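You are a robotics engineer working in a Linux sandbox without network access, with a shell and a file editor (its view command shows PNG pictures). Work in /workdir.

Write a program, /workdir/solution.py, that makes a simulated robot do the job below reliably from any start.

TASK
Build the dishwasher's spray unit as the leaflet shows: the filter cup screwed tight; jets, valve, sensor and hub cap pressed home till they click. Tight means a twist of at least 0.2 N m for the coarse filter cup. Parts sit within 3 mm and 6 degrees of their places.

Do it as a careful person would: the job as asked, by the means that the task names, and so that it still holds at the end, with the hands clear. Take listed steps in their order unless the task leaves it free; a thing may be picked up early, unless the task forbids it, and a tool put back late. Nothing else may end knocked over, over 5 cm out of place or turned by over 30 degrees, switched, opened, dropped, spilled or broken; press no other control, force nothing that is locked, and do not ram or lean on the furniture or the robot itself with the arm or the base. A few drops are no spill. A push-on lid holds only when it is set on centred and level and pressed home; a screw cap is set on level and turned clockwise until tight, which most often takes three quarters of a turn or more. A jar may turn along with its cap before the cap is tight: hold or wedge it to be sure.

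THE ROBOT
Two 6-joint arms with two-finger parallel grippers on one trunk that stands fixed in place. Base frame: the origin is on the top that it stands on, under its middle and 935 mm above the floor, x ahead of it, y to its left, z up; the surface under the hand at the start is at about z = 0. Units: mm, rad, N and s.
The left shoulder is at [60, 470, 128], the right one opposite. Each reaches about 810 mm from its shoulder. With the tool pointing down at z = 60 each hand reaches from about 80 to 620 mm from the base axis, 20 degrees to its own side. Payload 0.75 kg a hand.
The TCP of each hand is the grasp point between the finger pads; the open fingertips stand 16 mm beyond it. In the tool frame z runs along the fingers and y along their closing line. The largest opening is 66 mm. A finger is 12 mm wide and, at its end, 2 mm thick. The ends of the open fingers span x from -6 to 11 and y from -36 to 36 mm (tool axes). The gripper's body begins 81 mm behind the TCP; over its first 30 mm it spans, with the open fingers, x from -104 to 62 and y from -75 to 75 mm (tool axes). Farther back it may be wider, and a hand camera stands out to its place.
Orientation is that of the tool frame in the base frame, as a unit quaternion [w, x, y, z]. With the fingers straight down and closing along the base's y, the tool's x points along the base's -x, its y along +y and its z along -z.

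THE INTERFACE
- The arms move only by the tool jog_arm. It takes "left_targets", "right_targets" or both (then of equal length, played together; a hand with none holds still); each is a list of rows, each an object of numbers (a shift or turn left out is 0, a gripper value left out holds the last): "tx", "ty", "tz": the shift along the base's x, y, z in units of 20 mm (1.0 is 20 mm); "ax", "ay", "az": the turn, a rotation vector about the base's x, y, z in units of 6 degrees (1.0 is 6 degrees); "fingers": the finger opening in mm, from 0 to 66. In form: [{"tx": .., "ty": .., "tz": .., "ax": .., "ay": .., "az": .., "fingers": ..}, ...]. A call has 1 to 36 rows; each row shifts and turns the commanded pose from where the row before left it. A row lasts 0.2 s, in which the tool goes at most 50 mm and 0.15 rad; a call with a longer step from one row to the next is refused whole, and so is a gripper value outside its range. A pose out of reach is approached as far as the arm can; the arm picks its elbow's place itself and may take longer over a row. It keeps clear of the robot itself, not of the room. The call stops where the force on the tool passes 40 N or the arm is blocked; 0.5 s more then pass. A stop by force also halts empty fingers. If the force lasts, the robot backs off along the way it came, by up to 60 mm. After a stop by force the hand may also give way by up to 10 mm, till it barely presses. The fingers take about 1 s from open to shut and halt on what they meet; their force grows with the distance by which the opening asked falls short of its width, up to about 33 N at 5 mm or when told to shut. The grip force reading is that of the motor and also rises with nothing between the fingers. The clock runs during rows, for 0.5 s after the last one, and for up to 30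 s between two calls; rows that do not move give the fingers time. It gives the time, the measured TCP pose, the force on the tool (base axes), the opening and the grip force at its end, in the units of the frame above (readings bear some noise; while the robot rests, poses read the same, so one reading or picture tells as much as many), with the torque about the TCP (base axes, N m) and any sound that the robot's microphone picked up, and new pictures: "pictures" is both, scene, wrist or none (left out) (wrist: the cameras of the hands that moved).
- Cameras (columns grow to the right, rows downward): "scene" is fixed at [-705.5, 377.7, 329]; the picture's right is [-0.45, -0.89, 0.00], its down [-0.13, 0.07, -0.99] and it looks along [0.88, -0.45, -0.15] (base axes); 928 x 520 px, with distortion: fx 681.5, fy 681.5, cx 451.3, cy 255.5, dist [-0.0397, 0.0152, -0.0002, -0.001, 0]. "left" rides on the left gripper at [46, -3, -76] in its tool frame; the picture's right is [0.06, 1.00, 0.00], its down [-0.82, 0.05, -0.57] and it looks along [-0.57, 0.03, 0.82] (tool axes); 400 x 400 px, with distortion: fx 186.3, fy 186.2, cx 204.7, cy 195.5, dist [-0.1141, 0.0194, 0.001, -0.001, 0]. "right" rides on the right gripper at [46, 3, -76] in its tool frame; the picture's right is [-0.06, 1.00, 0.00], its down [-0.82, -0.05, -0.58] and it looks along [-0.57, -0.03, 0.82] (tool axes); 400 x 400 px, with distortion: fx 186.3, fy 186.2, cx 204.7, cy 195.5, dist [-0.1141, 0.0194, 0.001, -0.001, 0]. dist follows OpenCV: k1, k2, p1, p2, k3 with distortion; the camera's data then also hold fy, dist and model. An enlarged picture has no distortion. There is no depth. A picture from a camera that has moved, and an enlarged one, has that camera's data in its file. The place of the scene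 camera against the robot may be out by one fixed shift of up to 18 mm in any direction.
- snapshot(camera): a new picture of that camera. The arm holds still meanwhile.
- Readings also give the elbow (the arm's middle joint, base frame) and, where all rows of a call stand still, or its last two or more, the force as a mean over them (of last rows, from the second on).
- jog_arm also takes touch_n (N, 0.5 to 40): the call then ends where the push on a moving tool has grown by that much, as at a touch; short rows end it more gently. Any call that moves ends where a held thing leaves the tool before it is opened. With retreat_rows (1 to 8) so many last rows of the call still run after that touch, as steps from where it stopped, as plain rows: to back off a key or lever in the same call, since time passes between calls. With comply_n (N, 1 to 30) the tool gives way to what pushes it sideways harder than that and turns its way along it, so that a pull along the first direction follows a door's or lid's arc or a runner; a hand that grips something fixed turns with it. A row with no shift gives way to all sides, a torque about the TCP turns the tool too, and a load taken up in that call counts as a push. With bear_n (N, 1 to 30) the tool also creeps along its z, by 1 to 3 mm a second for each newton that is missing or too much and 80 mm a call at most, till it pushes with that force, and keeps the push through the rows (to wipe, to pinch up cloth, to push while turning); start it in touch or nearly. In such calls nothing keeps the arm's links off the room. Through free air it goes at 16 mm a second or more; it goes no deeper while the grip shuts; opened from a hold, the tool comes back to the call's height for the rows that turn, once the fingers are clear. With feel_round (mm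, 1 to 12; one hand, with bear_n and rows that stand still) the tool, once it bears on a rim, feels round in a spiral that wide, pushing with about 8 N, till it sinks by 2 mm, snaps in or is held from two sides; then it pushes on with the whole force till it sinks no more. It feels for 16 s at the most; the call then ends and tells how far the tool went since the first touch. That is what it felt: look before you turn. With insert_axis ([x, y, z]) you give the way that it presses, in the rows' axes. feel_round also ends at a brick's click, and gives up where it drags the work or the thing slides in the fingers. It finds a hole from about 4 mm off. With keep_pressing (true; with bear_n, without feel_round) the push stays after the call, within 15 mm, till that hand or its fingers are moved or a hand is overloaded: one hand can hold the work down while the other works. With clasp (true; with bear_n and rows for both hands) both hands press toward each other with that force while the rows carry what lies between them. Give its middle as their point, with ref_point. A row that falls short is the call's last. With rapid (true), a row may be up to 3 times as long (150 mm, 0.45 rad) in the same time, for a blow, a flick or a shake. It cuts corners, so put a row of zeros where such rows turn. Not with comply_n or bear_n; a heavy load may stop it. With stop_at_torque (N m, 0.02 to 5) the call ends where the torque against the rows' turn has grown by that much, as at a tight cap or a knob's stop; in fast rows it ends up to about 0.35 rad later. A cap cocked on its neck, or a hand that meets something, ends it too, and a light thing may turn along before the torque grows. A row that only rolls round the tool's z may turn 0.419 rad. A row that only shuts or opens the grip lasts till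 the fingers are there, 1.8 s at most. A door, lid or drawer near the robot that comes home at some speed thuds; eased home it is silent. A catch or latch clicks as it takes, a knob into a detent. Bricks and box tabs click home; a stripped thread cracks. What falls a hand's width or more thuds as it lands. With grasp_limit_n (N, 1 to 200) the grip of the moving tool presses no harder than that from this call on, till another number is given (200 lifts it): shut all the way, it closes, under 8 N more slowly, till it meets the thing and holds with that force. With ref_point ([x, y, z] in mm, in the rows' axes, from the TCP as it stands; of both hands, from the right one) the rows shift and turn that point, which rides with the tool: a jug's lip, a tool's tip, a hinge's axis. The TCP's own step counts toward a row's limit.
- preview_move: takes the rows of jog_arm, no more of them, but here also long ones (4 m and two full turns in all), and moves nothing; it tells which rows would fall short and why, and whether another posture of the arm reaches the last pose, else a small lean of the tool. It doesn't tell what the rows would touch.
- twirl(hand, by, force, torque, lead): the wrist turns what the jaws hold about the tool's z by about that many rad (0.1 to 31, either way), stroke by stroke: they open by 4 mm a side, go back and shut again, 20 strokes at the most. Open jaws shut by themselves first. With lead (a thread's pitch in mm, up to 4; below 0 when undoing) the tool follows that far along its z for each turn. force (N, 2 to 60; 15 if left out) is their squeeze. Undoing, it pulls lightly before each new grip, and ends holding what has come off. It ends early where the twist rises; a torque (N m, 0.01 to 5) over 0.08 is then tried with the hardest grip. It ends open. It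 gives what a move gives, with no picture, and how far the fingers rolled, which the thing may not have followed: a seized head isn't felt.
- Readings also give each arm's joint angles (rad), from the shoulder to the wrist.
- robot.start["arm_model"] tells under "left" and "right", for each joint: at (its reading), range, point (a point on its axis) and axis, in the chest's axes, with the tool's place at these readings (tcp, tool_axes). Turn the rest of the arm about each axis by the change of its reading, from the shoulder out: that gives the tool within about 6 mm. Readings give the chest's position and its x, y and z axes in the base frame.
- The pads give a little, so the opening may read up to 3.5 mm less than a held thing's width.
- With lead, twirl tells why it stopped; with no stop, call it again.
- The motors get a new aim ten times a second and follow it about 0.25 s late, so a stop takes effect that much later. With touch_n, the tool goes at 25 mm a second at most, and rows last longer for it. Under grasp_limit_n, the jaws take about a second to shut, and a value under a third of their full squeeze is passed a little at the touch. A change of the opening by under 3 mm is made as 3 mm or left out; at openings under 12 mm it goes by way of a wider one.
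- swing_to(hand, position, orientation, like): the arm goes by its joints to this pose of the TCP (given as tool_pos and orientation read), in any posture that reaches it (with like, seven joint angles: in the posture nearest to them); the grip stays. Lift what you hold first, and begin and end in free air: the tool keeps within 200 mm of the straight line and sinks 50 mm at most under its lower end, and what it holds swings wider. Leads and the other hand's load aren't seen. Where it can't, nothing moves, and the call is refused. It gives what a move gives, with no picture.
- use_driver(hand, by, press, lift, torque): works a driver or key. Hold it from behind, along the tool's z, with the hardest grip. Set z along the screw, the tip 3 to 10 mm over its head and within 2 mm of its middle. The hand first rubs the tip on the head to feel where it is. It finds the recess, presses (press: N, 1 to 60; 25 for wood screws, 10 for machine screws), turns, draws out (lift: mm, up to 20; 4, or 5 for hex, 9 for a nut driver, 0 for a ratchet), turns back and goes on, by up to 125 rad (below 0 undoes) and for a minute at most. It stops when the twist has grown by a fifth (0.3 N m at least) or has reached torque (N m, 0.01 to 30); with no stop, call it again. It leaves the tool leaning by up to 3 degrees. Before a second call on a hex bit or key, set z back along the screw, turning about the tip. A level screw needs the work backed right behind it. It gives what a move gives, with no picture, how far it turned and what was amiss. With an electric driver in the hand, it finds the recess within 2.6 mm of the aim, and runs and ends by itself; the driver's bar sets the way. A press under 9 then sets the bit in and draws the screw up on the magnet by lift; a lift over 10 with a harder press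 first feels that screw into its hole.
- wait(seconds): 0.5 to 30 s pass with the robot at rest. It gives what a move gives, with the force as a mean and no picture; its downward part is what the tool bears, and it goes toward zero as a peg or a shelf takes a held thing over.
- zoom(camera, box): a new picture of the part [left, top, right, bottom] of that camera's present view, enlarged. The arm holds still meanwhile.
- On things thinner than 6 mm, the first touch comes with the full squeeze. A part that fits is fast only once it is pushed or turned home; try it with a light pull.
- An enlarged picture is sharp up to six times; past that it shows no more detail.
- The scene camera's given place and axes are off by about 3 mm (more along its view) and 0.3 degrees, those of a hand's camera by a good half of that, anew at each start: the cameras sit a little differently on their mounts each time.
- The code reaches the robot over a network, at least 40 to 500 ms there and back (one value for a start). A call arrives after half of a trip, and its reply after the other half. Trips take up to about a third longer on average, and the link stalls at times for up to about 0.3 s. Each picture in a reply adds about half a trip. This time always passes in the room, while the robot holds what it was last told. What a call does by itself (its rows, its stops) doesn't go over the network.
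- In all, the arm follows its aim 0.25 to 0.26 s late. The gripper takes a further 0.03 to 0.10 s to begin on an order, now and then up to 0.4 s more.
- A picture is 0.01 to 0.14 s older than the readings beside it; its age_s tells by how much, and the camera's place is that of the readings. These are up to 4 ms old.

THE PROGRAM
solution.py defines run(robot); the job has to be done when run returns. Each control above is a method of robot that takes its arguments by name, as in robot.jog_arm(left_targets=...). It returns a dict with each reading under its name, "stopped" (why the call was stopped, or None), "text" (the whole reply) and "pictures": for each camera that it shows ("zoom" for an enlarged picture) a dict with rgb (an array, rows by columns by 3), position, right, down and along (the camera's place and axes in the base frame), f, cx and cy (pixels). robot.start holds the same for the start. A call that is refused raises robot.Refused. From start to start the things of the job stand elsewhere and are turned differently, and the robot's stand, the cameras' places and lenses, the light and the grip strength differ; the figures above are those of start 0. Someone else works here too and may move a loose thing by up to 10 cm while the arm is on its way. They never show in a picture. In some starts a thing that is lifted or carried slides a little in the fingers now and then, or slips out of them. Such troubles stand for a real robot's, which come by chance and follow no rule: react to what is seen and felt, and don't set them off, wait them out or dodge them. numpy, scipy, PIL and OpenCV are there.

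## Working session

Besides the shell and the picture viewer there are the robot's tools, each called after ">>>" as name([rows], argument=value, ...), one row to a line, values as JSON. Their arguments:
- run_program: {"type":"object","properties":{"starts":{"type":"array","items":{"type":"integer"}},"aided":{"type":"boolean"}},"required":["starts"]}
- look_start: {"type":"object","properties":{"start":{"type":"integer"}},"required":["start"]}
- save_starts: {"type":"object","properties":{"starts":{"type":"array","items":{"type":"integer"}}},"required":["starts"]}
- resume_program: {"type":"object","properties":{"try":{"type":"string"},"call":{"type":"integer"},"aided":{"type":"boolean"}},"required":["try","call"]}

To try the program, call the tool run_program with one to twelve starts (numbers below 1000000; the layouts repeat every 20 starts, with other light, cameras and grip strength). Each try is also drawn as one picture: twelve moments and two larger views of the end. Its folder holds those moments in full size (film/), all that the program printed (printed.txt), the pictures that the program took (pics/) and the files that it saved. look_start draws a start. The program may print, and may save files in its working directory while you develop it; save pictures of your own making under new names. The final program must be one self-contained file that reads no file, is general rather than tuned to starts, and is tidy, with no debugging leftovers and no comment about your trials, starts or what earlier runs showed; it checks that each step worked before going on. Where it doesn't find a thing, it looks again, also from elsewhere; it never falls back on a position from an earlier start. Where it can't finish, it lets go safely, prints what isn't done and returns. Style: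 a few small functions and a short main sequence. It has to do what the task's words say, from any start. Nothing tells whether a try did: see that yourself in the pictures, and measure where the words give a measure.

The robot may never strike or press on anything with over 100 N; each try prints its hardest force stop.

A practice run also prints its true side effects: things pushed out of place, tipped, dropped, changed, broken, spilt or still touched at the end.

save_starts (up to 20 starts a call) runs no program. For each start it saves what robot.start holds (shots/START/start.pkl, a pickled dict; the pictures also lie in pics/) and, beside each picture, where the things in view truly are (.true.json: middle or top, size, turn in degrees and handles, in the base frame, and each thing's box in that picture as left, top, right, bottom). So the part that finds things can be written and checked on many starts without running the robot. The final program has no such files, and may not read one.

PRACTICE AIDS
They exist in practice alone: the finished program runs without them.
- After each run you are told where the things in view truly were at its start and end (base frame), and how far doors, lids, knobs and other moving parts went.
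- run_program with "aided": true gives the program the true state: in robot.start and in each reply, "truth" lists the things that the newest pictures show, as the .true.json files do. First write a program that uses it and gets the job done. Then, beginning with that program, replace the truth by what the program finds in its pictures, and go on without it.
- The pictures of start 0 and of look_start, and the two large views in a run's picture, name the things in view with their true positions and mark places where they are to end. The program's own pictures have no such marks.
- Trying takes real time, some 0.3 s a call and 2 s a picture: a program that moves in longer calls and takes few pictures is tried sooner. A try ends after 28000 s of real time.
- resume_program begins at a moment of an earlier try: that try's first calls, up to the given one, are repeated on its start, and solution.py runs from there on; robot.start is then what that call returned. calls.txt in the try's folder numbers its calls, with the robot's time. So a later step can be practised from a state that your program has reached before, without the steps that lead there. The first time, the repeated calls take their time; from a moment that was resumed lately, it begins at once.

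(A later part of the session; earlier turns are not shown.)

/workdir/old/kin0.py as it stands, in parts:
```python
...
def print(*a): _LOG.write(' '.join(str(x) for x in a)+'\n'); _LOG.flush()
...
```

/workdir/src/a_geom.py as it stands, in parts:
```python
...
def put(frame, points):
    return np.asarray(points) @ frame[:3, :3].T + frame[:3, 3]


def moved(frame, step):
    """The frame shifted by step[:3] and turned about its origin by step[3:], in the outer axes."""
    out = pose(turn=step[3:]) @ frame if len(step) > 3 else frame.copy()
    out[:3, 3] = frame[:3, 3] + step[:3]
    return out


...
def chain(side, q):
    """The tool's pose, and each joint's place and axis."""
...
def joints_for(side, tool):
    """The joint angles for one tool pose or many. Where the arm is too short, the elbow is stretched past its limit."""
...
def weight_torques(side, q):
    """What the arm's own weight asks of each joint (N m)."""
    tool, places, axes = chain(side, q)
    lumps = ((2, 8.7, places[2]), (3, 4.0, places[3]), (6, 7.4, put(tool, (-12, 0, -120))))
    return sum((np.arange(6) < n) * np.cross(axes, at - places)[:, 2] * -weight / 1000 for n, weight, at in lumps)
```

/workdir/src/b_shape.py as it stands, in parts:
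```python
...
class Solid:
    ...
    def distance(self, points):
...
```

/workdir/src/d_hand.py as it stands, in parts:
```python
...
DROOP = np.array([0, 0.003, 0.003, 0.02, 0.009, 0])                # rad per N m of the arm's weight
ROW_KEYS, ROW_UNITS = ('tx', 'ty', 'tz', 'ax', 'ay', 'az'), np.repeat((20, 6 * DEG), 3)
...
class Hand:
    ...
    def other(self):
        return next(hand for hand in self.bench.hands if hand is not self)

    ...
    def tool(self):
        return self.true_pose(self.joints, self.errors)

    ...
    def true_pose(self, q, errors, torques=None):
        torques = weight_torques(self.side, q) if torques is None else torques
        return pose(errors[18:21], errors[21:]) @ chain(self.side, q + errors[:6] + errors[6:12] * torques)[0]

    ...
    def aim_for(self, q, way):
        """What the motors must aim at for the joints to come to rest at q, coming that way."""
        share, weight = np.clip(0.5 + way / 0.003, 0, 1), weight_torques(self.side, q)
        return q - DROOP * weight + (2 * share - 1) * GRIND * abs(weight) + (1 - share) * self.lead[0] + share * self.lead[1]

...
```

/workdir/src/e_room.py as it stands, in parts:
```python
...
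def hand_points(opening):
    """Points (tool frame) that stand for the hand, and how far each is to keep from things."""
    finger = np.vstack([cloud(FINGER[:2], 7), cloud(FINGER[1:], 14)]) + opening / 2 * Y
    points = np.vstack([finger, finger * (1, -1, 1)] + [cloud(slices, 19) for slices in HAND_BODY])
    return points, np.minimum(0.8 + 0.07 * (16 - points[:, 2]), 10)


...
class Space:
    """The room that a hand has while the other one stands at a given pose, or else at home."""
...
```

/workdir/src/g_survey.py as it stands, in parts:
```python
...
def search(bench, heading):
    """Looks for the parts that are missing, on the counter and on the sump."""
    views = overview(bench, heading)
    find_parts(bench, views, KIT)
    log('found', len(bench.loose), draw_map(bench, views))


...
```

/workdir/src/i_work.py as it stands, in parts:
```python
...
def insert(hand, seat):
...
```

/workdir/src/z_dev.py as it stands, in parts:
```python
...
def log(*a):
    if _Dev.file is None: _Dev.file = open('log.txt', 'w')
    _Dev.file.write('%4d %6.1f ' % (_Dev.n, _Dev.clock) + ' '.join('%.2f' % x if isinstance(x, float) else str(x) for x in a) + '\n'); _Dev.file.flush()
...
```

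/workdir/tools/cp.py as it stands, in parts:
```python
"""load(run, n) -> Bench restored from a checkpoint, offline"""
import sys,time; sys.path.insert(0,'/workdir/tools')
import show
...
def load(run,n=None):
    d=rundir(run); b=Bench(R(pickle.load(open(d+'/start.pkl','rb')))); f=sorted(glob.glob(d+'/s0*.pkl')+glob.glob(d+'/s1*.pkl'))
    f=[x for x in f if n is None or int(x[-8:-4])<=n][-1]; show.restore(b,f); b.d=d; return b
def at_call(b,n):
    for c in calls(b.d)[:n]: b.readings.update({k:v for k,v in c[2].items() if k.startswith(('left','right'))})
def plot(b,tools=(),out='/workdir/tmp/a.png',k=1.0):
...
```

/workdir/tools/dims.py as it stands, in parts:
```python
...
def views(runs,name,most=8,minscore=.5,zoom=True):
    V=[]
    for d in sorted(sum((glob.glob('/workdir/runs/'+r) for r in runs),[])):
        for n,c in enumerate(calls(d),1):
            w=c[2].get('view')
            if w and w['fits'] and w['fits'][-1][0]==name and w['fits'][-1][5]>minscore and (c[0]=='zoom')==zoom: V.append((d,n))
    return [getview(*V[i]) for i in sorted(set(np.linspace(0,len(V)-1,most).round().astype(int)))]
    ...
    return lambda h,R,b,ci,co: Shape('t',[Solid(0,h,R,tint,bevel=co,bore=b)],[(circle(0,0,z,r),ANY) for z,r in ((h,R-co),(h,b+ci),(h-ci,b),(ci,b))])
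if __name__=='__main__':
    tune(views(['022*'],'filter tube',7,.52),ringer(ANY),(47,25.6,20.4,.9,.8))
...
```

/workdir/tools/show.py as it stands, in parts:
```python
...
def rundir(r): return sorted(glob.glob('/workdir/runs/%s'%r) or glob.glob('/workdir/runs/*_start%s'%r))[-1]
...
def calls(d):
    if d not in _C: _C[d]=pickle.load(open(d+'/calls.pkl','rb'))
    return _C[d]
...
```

View /workdir/tmp/a.png

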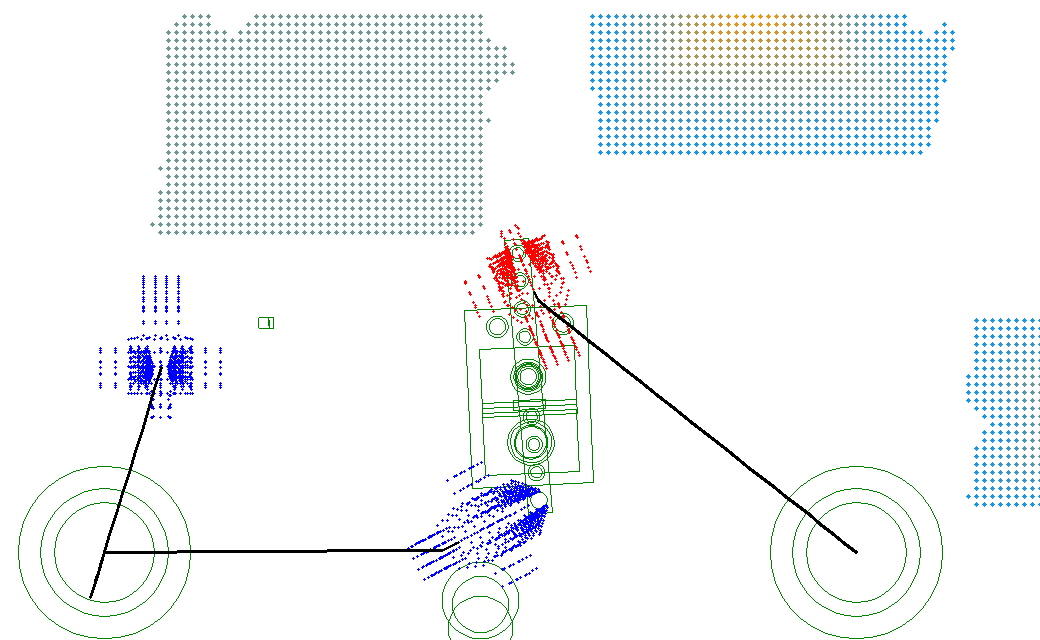

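```bash
cd /workdir && ./lg 025_start4 160 | sed -n '/^ *347 /,$p' | grep -E "plan|TROUBLE|\*"; ./lg 025_start5 160 | sed -n '/^ *399 /,$p' | grep -E "plan|TROUBLE|\*|see spray"; python3 - <<'EOF'
import sys; sys.path.insert(0,'tools')
from cp import *
for run,ns in (('025_start3',(399,400,591,592)),('025_start5',(530,531,532,533,534))):
    d=rundir(run); C=calls(d)
    for n in ns:
        name,kw,r=C[n-1]; k=[x for x in kw if 'targets' in x]; h=k[0].split('_')[0] if k else ''
        print(run,n,name,h,len(kw[k[0]]) if k else '','dt %.1f'%(r['clock']-C[n-2][2].get('clock',0)),r.get(h+'_tool_pos'),r.get(h+'_joint angles'),r.get(h+'_ft_force'))
EOF
```

```text
 347 662.9 plan wash jet 0.51 (277,101,-4) > L90 > (245,180,-59)
 357 683.5 plan wash jet 0.24 L91 > (245,180,-59)
 363 696.6 plan wash jet 0.48 (309,63,114) > L90 > (290,225,119)
 371 708.7 plan wash jet 0.25 L89 > (290,225,119)
 377 721.4 plan wash jet 13.01 (396,278,-81) > Le90 > (155,180,29)
 386 738.7 plan wash jet 0.28 Le90 > (155,180,29)
 393 755.5 plan wash jet 3.47 (465,-44,-173) > R65 > (425,-315,119)
 394 759.5 TROUBLE no clear way for the right hand
 396 762.5 plan wash jet 3.47 (465,-44,-173) > R65 > (425,-315,119)
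 396 762.5 TROUBLE no clear way for the right hand
 398 765.9 plan wash jet 3.47 (465,-44,-173) > R65 > (425,-315,119)
 398 765.9 TROUBLE no clear way for the right hand
 399 699.5 plan wash jet 12.97 (401,21,113) > Re90 > (380,-360,119)
 408 716.3 plan wash jet 0.23 Re90 > (380,-360,119)
 414 729.5 plan spray arm 0.65 (487,-229,up) > R0 > seat0
 416 733.6 see spray arm 0.12 220 [ 0.2 -0. -0.1 -0. 0. 0.1]
 416 733.6 TROUBLE the spray arm is not where it was
 452 783.0 plan spray arm 0.63 (455,-290,up) > R0 > seat0
 454 790.5 see spray arm 0.73 225 [ 0. 0. -0.3 0.2 -0. -0. ]
 461 801.0 see spray arm 0.74 234 [ 0.1 -0.8 -0.4 0.2 0.1 0. ]
 461 801.0 plan spray arm 0.32 R0 > seat0
 463 806.6 see spray arm 0.64 234 [-0.1 -0.1 -0. -0.2 0.2 -0. ]
 475 825.1 plan thrust ring 1.02 (403,-276,up) > R0 > seat0
 484 840.4 plan thrust ring 0.74 R0 > seat0
 496 858.9 plan hub cap 0.45 (287,-470,up) > R0 > seat0
 506 876.9 plan hub cap 0.21 R0 > seat0
 525 903.2 * jog_arm heard: snap
 529 907.8 plan wash jet 3.47 (342,148,-107) > L45 > seat-120
 532 918.1 plan wash jet 3.66 (343,147,72) > L52 > seat-120
 534 929.7 TROUBLE the left hand did not arrive
 539 940.2 plan wash jet 3.66 (343,147,72) > L52 > seat-120
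 540 946.8 TROUBLE the left hand did not arrive
 545 957.3 plan wash jet 3.66 (343,147,72) > L52 > seat-120
 546 963.9 TROUBLE the left hand did not arrive
025_start3 399 jog_arm left 16 dt 4.2 [286.8, 401.2, 226.8] [0.297, -0.412, 0.0, 1.984, -0.002, 1.557, 0.262] [-0.5, 0.5, -2.2]
025_start3 400 jog_arm right 21 dt 4.9 [439.5, -21.0, 55.0] [1.005, 0.747, 0.0, 1.079, -0.459, 1.115, 1.246] [-2.1, -2.5, -0.5]
025_start3 591 jog_arm right 17 dt 1093.2 [292.6, -399.4, 230.8] [0.33, -0.391, 0.0, 1.953, -0.042, 1.569, 0.361] [1.9, 1.1, 1.8]
025_start3 592 jog_arm left 30 dt 6.7 [343.6, 149.2, 49.6] [1.114, 0.648, 0.0, 1.403, -0.6, 1.6, 2.328] [-1.6, 3.9, -0.2]
025_start5 530 jog_arm right 15 dt 913.6 [295.2, -402.6, 227.9] [0.241, -0.398, 0.0, 1.969, 0.047, 1.541, 0.269] [0.0, 0.0, -1.0]
025_start5 531 jog_arm left 18 dt 4.5 [347.8, 127.6, 47.4] [1.1, 0.782, 0.0, 1.164, -0.543, 1.765, 2.41] [0.9, -2.8, -1.1]Traceback (most recent call last):
  File "<stdin>", line 7, in <module>
KeyError: 'clock'
```

```bash
cd /workdir && cat > tools/rows.py <<'EOF'
"""rows.py RUN n : replay the rows of call n from the readings before it; prints joints and room"""
import sys; sys.path.insert(0,'/workdir/tools')
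from cp import *
def replay(run,n,show_rows=True):
    b=load(run,n); at_call(b,n-1); name,kw,r=calls(b.d)[n-1]; key=[x for x in kw if 'targets' in x][0]; h=next(h for h in b.hands if key.startswith(h.name))
    T=chain(h.side,h.aim_for(h.joints,0))[0]; sp=Space(h,h.other.tool); out=[]; op=h.opening
    for row in kw[key]:
        op=max(op,row.get('fingers',0)); T=moved(T,np.array([row[k] for k in ROW_KEYS])*ROW_UNITS); q=joints_for(h.side,T); q=q+DROOP*weight_torques(h.side,q); W=h.true_pose(q,h.errors); out.append(W)
        P,M=hand_points(round(op)); D=sp.distance(put(W,P)); i=np.argmin(D-M)
        if show_rows: print(W[:3,3].round(),q,'clear %.0f'%D[i],P[i].round())
    at_call(b,n); print('end',h.name,h.tool[:3,3],h.joints,r[h.name+'_ft_force']); return b,h,out
if __name__=='__main__':
    b,h,out=replay(sys.argv[1],int(sys.argv[2])); plot(b,[(h,out[0]),(h,out[-1]),(h.other,h.other.tool)],k=.7)
EOF
python3 tools/rows.py 025_start3 400 | tail -5; python3 tools/rows.py 025_start5 534 | tail -12; cp tmp/a.png tmp/b.png; python3 tools/rows.py 025_start3 592 | head -12; python3 -c "
import cv2,numpy as np
cv2.imwrite('tmp/a.png',np.vstack([cv2.imread('tmp/b.png')[100:],cv2.imread('tmp/a.png')[100:]]))"
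```

```text
[448. -37.  64.] [ 0.99  0.73  1.06 -0.46  1.16  1.23] clear 7 [-21.  47. -32.]
[448. -37.  39.] [ 0.99  0.76  1.11 -0.47  1.1   1.26] clear 7 [-21.  47. -32.]
[448. -37.  39.] [ 0.99  0.76  1.11 -0.47  1.1   1.26] clear 7 [-21.  47. -32.]
[450. -36.  51.] [ 0.99  0.74  1.1  -0.46  1.11  1.25] clear 5 [-21.  47. -32.]
end right [443.72 -27.35  53.73] [ 1.    0.75  1.08 -0.46  1.12  1.25] [-2.1, -2.5, -0.5]
[343. 157. 170.] [ 0.57  0.15  1.69  0.65  1.22 -1.44] clear 70 [-114.  -22. -118.]
[346. 158. 174.] [ 0.55  0.13  1.72  0.69  1.19 -1.56] clear 70 [-114.  -22. -118.]
[346. 158. 174.] [ 0.55  0.13  1.72  0.69  1.19 -1.56] clear 70 [-114.  -22. -118.]
[347. 158. 140.] [ 0.55  0.18  1.77  0.71  1.13 -1.62] clear 59 [ 19.  41. -32.]
[346. 158. 115.] [ 0.55  0.21  1.82  0.73  1.07 -1.68] clear 42 [ 19.  75. -74.]
[346. 158.  90.] [ 0.55  0.25  1.85  0.76  1.01 -1.74] clear 25 [ 19.  75. -74.]
[345. 159.  65.] [ 0.55  0.3   1.89  0.8   0.96 -1.8 ] clear 20 [  0.  75. -74.]
[345. 159.  40.] [ 0.55  0.34  1.91  0.84  0.91 -1.87] clear 17 [-22.  75. -86.]
[345. 159.  40.] [ 0.55  0.34  1.91  0.84  0.91 -1.87] clear 17 [-22.  75. -86.]
[346. 156.  47.] [ 0.55  0.33  1.9   0.83  0.91 -1.86] clear 17 [-22.  75. -86.]
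end left [351.63 153.27  72.63] [ 0.55  0.28  1.89  0.85  0.93 -1.89] [-13.1, 11.1, 21.2]
[216.  -5. 134.] [1.26 0.5  1.16 0.   1.46 0.04] clear 4 [ 7. 17. 16.]
[216.  -5. 168.] [1.26 0.48 1.08 0.   1.54 0.05] clear 32 [ 7. 20. 16.]
[216.  -6. 181.] [1.26 0.51 0.99 0.   1.63 0.05] clear 46 [-3. 20. 16.]
[216.  -6. 181.] [1.26 0.51 0.99 0.   1.63 0.05] clear 46 [-3. 20. 16.]
[226.   2. 177.] [ 1.25  0.51  1.   -0.03  1.64  0.16] clear 42 [ -3. -20.  16.]
[235.  11. 174.] [ 1.24  0.51  1.01 -0.07  1.66  0.28] clear 37 [ -3. -20.  16.]
[243.  19. 171.] [ 1.23  0.51  1.03 -0.1   1.67  0.39] clear 33 [ -3. -20.  16.]
[252.  28. 168.] [ 1.23  0.51  1.04 -0.14  1.69  0.51] clear 35 [  7. -20.  16.]
[261.  37. 166.] [ 1.22  0.51  1.05 -0.17  1.7   0.62] clear 42 [  7. -20.  16.]
[269.  46. 164.] [ 1.21  0.51  1.06 -0.21  1.71  0.74] clear 51 [ 14. -32. -11.]
[277.  55. 162.] [ 1.2   0.51  1.07 -0.25  1.73  0.86] clear 57 [ 17. -38. -25.]
[285.  64. 161.] [ 1.19  0.51  1.09 -0.28  1.74  0.97] clear 64 [ 23. -43. -40.]
```

View /workdir/tmp/a.png

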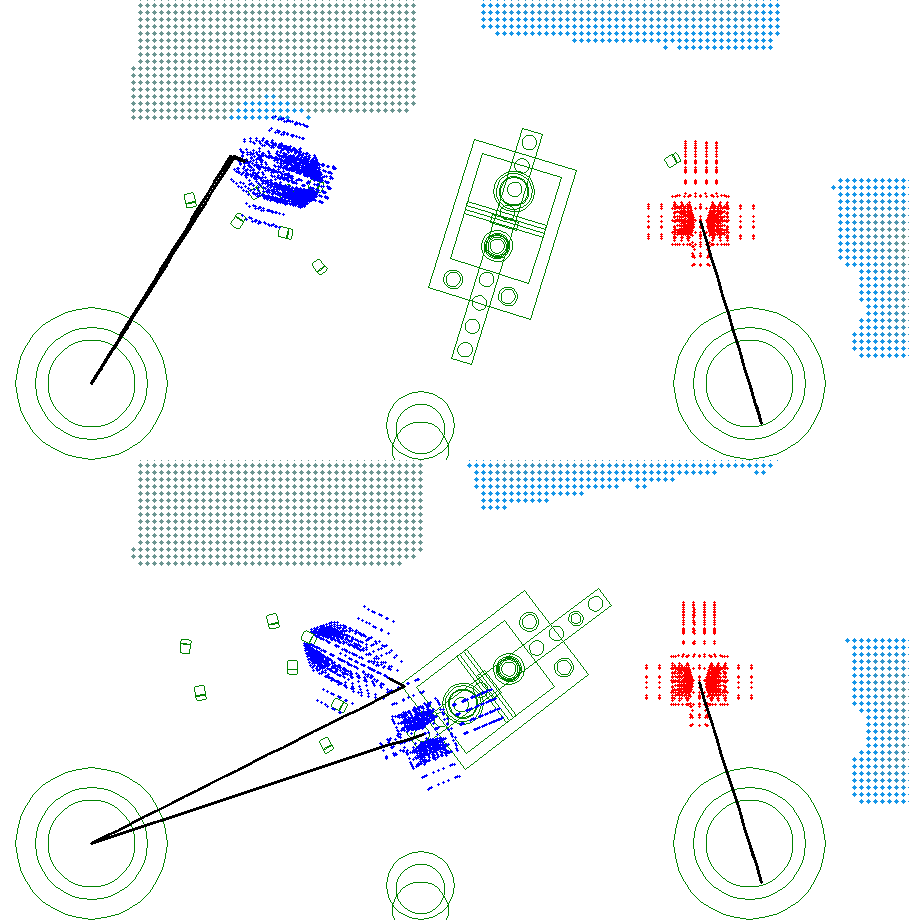

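```bash
cd /workdir && ls runs/025_start1/pics | tail -3; cat runs/025_start1/printed.txt | head -5; ./lg 025_start1 170 | sed -n '/^ *13[3-9] /,/^ *176 .*PRESSED/p' | grep -vE "disc|close" | cut -c1-110; ./lg 025_start1 170 | sed -n '/^ *58[0-9] /,/^ *602 .*FITTED/p' | grep -v disc; python3 tools/show.py k=0.75 '025_start1:' 156 176 602 559
```

```text
950_right.png
951_zoom.json
951_zoom.png
Not done: drive jet
 133 280.8 see sump 0.74 161 [ 1.7 1.7 -0.3 0.3 0.1 -0.1]
 138 289.3 above [-0. 0.2 -0.5 0.1 0. -0. ]
 139 292.1 lower 3.80 [ 0.7 0.1 6.1 0.2 -0.2 -0. ] [2.6, 3.5, 3.4]
 140 293.4 push 3 [-0.4 -0.9 6.2 -0. 0. -0. ] [-3.4, -4.9, -1.5] [0. 0. 0.] [0.3, 0.0, -0.4]
 141 294.7 push 6 [-0. -0.8 5.9 -0.1 -0.1 -0. ] [-4.2, -6.4, 0.6] [0. 0. 0.] [-0.8, 0.0, 0.4]
 142 296.1 push 9 [-0.2 -0.9 5.9 -0.1 -0.1 -0. ] [1.4, 2.7, 10.5] [0. 0. 0.] [0.3, -0.1, 0.0]
 143 297.4 push 12 [-0.1 -0.8 5.9 -0.3 0.1 -0. ] [-1.9, -5.0, 8.1] [0. 0. 0.] [-0.2, 0.7, -0.9]
 144 298.8 push 15 [-0.1 -0.9 5.9 -0.2 0. -0. ] [-2.2, -4.8, 12.6] [0. 0. 0.] [-0.1, 0.0, -0.8]
 145 300.1 push 18 [-0.2 -0.9 5.9 -0.1 -0. -0. ] [-2.4, -3.4, 16.6] [0. 0. 0.] [0.1, -0.5, -0.2]
 146 301.4 push 21 [-0.2 -0.9 5.9 -0.1 -0. -0. ] [-0.2, -0.2, 19.7] [0. 0. 0.] [-1.0, -0.7, -0.1]
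 147 302.8 push 24 [-1.8 -2.6 3.1 -0.7 0.4 -0. ] [-1.9, -3.3, 19.2] [0. 0. 0.] [-0.1, 0.4, 0.4]
 148 304.2 push 24 [-3.2 -5.3 -2.5 -1.7 1.1 -0.1] [-1.9, -2.3, 22.7] [0. 0. 0.] [0.8, 0.3, -1.2]
 149 305.6 push 24 [-3.2 -5.1 -3.6 -1.5 1. -0. ] [-2.4, -2.6, 25.3] [0. 0. 0.] [0.7, 0.4, -0.5]
 151 306.9 see valve 0.79 25 [ 1.3 2.2 1.5 -2.8 1. 0. ]
 151 306.9 in hand [ -4.9 -0.5 -2. 0. -10.8 -0. ]
 152 306.9 see sump 0.76 68 [-1.7 -1.4 0. -0. -0. 0.3]
 156 311.9 FITTED valve False 0.55 56 [ 0.1 -0.3 0.3 7.9 -2.6 -0.4] guide 0.90 60 [-0.3 0.3 -0. ]
 156 311.9 === step cpu 44
 158 314.8 see sump 0.78 171 [-0.1 0.6 -0.1 -0. 0.1 -0.1]
 165 325.9 above [ 0.5 1.1 1.6 0.2 -0.1 0. ]
 166 329.2 lower 2.80 [-0. -0. 4.4 -0. -0.1 0. ] [-1.1, -1.4, -0.3]
 167 330.6 push 3 [-0.2 0.1 4.2 0. -0. 0. ] [-0.8, -0.5, -0.6] [0. 0. 0.] [-0.8, 0.3, 0.4]
 168 331.9 push 6 [-0.1 -0.4 3.9 -0.1 -0.1 0. ] [1.1, 2.6, 7.0] [0. 0. 0.] [-0.1, -0.2, 0.7]
 169 333.2 push 9 [-0.1 -0.3 3.9 -0.1 -0.1 0. ] [-1.4, -2.2, 4.8] [0. 0. 0.] [0.8, 0.2, -0.1]
 170 334.6 push 12 [-0.1 -0.3 3.9 -0.1 -0.1 0. ] [-1.5, -2.3, 6.6] [0. 0. 0.] [0.1, -0.5, -0.5]
 171 335.9 push 15 [-0.1 -0.3 3.9 -0.1 -0.1 0. ] [-1.3, -1.5, 12.0] [0. 0. 0.] [-0.3, 0.3, -0.1]
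 172 337.2 push 18 [ 0.2 -0.1 3.9 0. -0.1 0. ] [-2.0, -2.2, 15.7] [0. 0. 0.] [-0.2, 0.1, -0.1]
 173 338.6 * jog_arm heard: snap
 173 338.6 push 21 [ 0.3 2.2 0.7 0.3 -0.2 0.1] [2.8, 5.8, 16.8] [0. 0. 0.] [0.1, 1.2, -0.5]
 176 342.5 PRESSED valve True 0.28 9.00 0.84 57 [ 0. 0.1 0.2 5.1 -1.8 -0.3] guide 0.90 61 [ 0. 0.2 -0.2]
 581 1135.2 prop right [ 0.1 -1. -1.5 -0.3 0. -0.1]
 583 1140.2 see wash jet 0.67 61 [-0.1 0.1 0.1 0.4 0.6 0.2]
 583 1140.2 in hand [ 0. 0.1 -0.1 -0.2 -0.4 -0.6]
 584 1140.2 see spray arm 0.80 35 [ 1.3 -0. -0.2 0.2 0.3 0.5]
 585 1140.2 close spray arm 0.91 76 [-0.2 0.5 0.5 0. -0. 0. ]
 590 1150.6 above [ 0.7 -0.4 1.8 -0.2 -0.2 0.2]
 591 1153.5 lower 2.30 [-0.8 1. 2.4 0.1 -0.1 -0.3] [-0.9, 2.3, -1.0]
 592 1154.9 push 3 [ 0. 0.6 3. 0. -0.5 -0.4] [0.7, 0.1, 1.5] [ 0.2 -0.4 0.1] [-0.6, -2.0, -0.2]
 593 1156.2 push 6 [-0.6 1.8 1. 0.4 -0.2 -0.3] [-2.0, 1.6, 4.5] [ 0.2 -0.7 0.1] [0.8, -1.8, 2.0]
 594 1157.6 push 6 [-0.5 1.9 1.1 0.4 -0.2 -0.3] [0.5, 1.3, 4.4] [ 0.2 -0.7 0.2] [-0.3, -1.1, 2.7]
 595 1158.9 push 9 [-0.5 1.6 0.6 0.2 -0.3 -0.3] [0.9, -0.5, 7.8] [ 0.2 -0.2 0.2] [-0.2, 1.7, 6.1]
 596 1160.3 push 12 [-0.5 1.6 0.8 0.1 -0.2 -0.2] [1.5, -1.3, 10.6] [ 0.1 -0. -0.2] [0.9, -0.6, 7.1]
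 597 1161.6 push 15 [-0.6 1.8 0.9 0.4 -0.2 -0.6] [-0.6, 2.7, 13.6] [ 0.1 -0.2 -0.6] [0.0, 0.6, 11.2]
 598 1163.0 * jog_arm heard: snap
 598 1163.0 push 18 [-0.3 1.7 0.1 0.4 -0.2 -0.5] [1.6, -1.4, 16.3] [-0. -0.4 -1. ] [-0.3, 2.6, 13.3]
 602 1168.5 FITTED wash jet True 0.54 117 [ 0.6 0.2 -0.2 -11.2 6.9 0.3] guide 0.52 72 [-1.2 -1.4 0.2]
```

View /workdir/tmp/a.png

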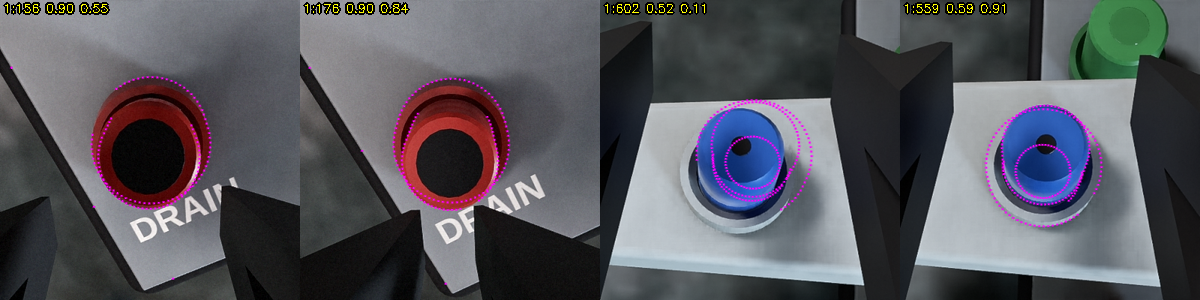

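```bash
cd /workdir && cat > tools/pushes.py <<'EOF'
"""pushes.py GLOB [name]: one line per press"""
import sys,glob,re
for d in sorted(glob.glob('/workdir/runs/'+sys.argv[1])):
    cur=[]
    for l in open(d+'/log.txt'):
        w=l.replace('[',' ').replace(']',' ').replace(',',' ').split()
        if len(w)<3: continue
        if w[2]=='above': cur+=['|a(%s,%s)'%(w[3],w[4])]
        if w[2]=='lower': cur+=['l(%s,%s)%s'%(w[4],w[5],w[6])]
        if w[2]=='push': cur+=['%s:%s'%(w[3],w[6])]; last=w[4:6]
        if w[2] in('FITTED','PRESSED','TROUBLE'):
            if any(':' in c for c in cur) and (len(sys.argv)<3 or re.search(sys.argv[2],l)):
                t=re.search(r'\[(.*?)\]',l); t=t.group(1).split() if t else [0]*6
                print(d.split('start')[-1],w[0],w[2][0],w[3],' '.join(cur),'end(%s,%s)'%tuple(last),'True' in l,'tilt %.1f'%((float(t[3])**2+float(t[4])**2)**.5))
            cur=[]
EOF
python3 tools/pushes.py '025*' 'valve|sensor|jet|cap'
```

```text
1 121 F sensor |a(-0.2,0.1) l(-0.4,-0.5)4.4 3:4.4 6:3.1 9:0.9 9:0.9 12:0.7 15:0.9 18:0.9 21:0.1 end(-0.2,-0.3) True tilt 0.0
1 156 F valve |a(-0.,0.2) l(0.7,0.1)6.1 3:6.2 6:5.9 9:5.9 12:5.9 15:5.9 18:5.9 21:5.9 24:3.1 24:-2.5 24:-3.6 end(-3.2,-5.1) False tilt 8.3
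1 176 P valve |a(0.5,1.1) l(-0.,-0.)4.4 3:4.2 6:3.9 9:3.9 12:3.9 15:3.9 18:3.9 21:0.7 end(0.3,2.2) True tilt 5.4
1 473 F hub |a(0.1,-0.2) l(0.1,-0.3)5.2 3:5.2 6:4.9 9:1.2 9:0.8 12:0.7 15:0.6 18:0.6 21:0.5 24:-0.2 end(0.1,0.2) True tilt 0.4
1 509 F wash |a(0.3,0.3) l(0.6,0.7)3.2 3:2.9 6:0.5 6:0.2 9:-0. 12:-0.2 15:-0. 18:-1.1 end(-0.1,-0.6) True tilt 3.0
1 559 F wash |a(0.2,-0.1) l(-0.2,0.5)1.4 3:1. 6:-0. 9:-0.2 12:-0.4 15:-1.3 end(0.1,1.9) True tilt 1.4
1 602 F wash |a(0.7,-0.4) l(-0.8,1.)2.4 3:3. 6:1. 6:1.1 9:0.6 12:0.8 15:0.9 18:0.1 end(-0.3,1.7) True tilt 13.2
1 638 F wash |a(-0.1,-0.) l(-0.1,0.)1.9 3:1.5 6:1.4 9:0.5 12:0.1 15:-0.8 end(0.2,0.7) True tilt 1.2
1 674 F wash |a(0.1,-0.2) l(0.3,0.5)1.2 3:0.8 6:0.3 9:0.3 12:0.1 15:-0.7 end(0.4,0.8) True tilt 1.8
1 717 F wash |a(-0.2,0.1) l(0.,1.1)1.4 3:1.8 6:1. 9:0.2 12:-0.5 15:-0.9 18:-1.2 21:-1.6 24:-2.3 27:-3.1 end(0.,3.1) True tilt 0.3
1 810 F drive |a(-0.5,-0.1) l(0.2,-0.1)1.4 3:1. 6:0.9 9:0.3 12:0.7 15:0.5 18:0.1 end(0.,2.5) True tilt 2.8
2 118 F sensor |a(-0.3,0.) l(0.5,-0.3)4.3 3:3.8 6:2. 9:1.9 12:1.8 15:1.8 18:1.7 21:0.8 end(0.,-0.4) True tilt 0.6
2 147 F valve |a(-0.2,0.2) l(0.2,0.1)5.6 3:5.6 6:5.3 9:5.3 12:5.1 15:4.4 18:3.8 21:3.3 24:-0.2 end(-0.4,0.) True tilt 0.6
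3 138 F sensor |a(0.1,0.) l(-0.4,-0.1)2.9 3:2.8 6:1.6 9:1.2 12:1.1 15:1. 18:0.2 end(-0.3,-0.) True tilt 0.4
3 167 F valve |a(0.,-0.5) l(1.9,0.8)6.4 3:6.4 6:5.2 9:4.8 12:4.3 15:3.8 18:3.3 21:1. 21:-0.5 end(-1.,0.4) True tilt 1.6
3 539 F hub |a(0.1,0.6) l(0.1,-0.3)4.8 3:4.5 6:4.2 9:1.2 9:1.1 12:1. 15:1. 18:0.9 21:0.9 24:-0.1 end(0.2,0.) True tilt 0.2
3 590 F wash |a(-0.2,-0.) l(0.4,0.1)1.7 3:1.3 6:1.1 9:1.1 12:0.6 15:-0.5 end(0.6,0.5) True tilt 0.7
4 120 F sensor |a(0.4,0.5) l(0.1,1.1)2.8 3:2.6 6:1.7 9:1.6 12:1.5 15:1.4 18:1.4 21:1.2 24:0.2 end(0.2,0.7) True tilt 0.6
4 149 F valve |a(-0.,-0.7) l(0.3,-0.1)5.6 3:5.6 6:5.6 9:5. 12:4. 15:2.6 18:0. end(0.1,0.1) True tilt 0.2
5 123 F sensor |a(-0.4,-0.1) l(-0.3,-0.2)2.3 3:1.9 6:1.2 9:1. 12:1. 15:0.9 18:0.8 21:0.2 end(-0.5,-0.2) True tilt 0.5
5 155 F valve |a(-0.2,-0.1) l(-0.2,0.4)5.9 3:5.9 6:5.9 9:5.7 12:5.3 15:4.8 18:4.3 21:3.3 24:2.9 27:0.5 end(-0.2,0.6) True tilt 0.6
5 529 F hub |a(-0.2,-0.1) l(0.4,0.5)4.9 3:4.9 6:4.7 9:1.7 9:1.3 12:1.2 15:1. 18:0.9 21:0.9 24:-0.2 end(0.2,-0.3) True tilt 0.3
```

```bash
cd /workdir && ./lg 025_start3 150 | sed -n '/^ *221 /,/^ *24[0-3] /p' | head -16; ./lg 025_start3 150 | grep -E " turn" | cut -c1-100 | awk 'NR%2==1 || NR>17'; cat tools/ed.py
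```

```text
 221 437.7 FITTED strainer True 0.78 159 [ 0.4 -0.1 0.5 0.3 0.4 0.1] guide 0.74 289 [0.1 0.3 0.5]
 221 437.7 === step cpu 58
 221 437.7 plan filter cup 2.50 (419,-308,164) > R45 > seat0
 223 445.1 see filter cup 0.78 73 [-0. -0. -0.2 0. 0. -0. ]
 227 452.9 at grasp [ 3.7 -1.4 12.9 -0.8 -1.5 0.6]
 228 454.5 grip 0.00 24.80
 228 454.5 TROUBLE the fingers missed the filter cup
 230 459.0 === step cpu 59
 230 459.0 plan filter cup 2.50 (419,-308,164) > R45 > seat0
 232 462.7 see filter cup 0.82 57 [ 0. 0. -0.4 -0. -0. 0.1]
 232 462.7 plan filter cup 2.49 (430,-303,162) > R45 > seat0
 234 466.0 see filter cup 0.77 71 [ 0. 0. -0.2 0. 0. 0. ]
 238 472.6 at grasp [ 0.8 -0.2 -0.3 0.1 -0. 0.1]
 239 474.1 grip 56.00 33.00
 241 476.5 see filter cup 0.56 43 [ 1.9 -0.2 0.6 -0.1 -0.3 -0.1]
 263 516.0 turn grip 56.30 [ 0.5 0.2 -1.7 -0. -0. -0. ] 75.94
 265 519.4 turn -0.60 [-0.25, 0.29, 0.09] [-0.2, -1.0, -0.2] 0.00 lag 0.0085
 267 522.6 turn -1.20 [0.19, -0.03, 0.11] [-1.6, -2.6, -0.9] -0.49 lag 0.0097
 269 525.9 turn -1.80 [-0.08, -0.25, 0.1] [-1.3, -3.1, 0.3] -0.79 lag 0.0080
 271 529.1 turn -2.40 [-0.05, 0.01, 0.09] [-0.4, 0.4, -0.4] -1.29 lag 0.0074
 273 532.3 turn -3.00 [0.41, 0.07, 0.12] [-1.1, -2.1, 1.7] -1.70 lag 0.0107
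 275 535.5 turn -3.60 [0.44, -0.16, 0.05] [-1.4, -2.0, 0.4] -2.01 lag 0.0075
 286 555.9 turn grip 56.00 [ 0.1 0.4 -0.9 0.2 -0.1 0.1] 73.67
 288 559.1 turn -0.60 [-0.09, 0.2, 0.12] [-0.5, -1.5, 0.3] 0.09 lag 0.0075
 289 560.7 turn -0.90 [0.04, 0.14, 0.14] [-0.1, -2.2, -0.2] -0.21 lag 0.0075
 290 562.5 turn -1.20 [0.23, -0.2, 0.1] [-1.4, -4.0, -0.2] -0.41 lag 0.0090
 291 564.3 turn -1.50 [0.17, -0.33, 0.1] [-0.1, -3.8, -0.2] -0.70 lag 0.0129
 292 566.0 turn -1.80 [0.07, -0.23, 0.1] [0.3, -1.7, 1.6] -0.72 lag 0.0104
 293 567.5 turn -2.10 [0.12, -0.18, 0.09] [-1.5, -3.6, -0.5] -1.02 lag 0.0106
 294 569.2 turn -2.40 [-0.08, -0.12, 0.31] [-0.7, -0.8, 0.4] -1.22 lag 0.0207
 295 570.8 turn -2.70 [0.04, 0.0, 0.74] [0.3, -2.7, 0.4] -1.02 lag 0.0339
def sub(p,*pairs):
    p='/workdir/src/'+p; s=open(p).read()
    for a,b in pairs:
        assert a in s,(p,a); s=s.replace(a,b)
    open(p,'w').write(s)
def between(p,a,b,new):
    p='/workdir/src/'+p; s=open(p).read(); i=s.index(a); j=s.index(b,i) if b else len(s); open(p,'w').write(s[:i]+new+s[j:])
```

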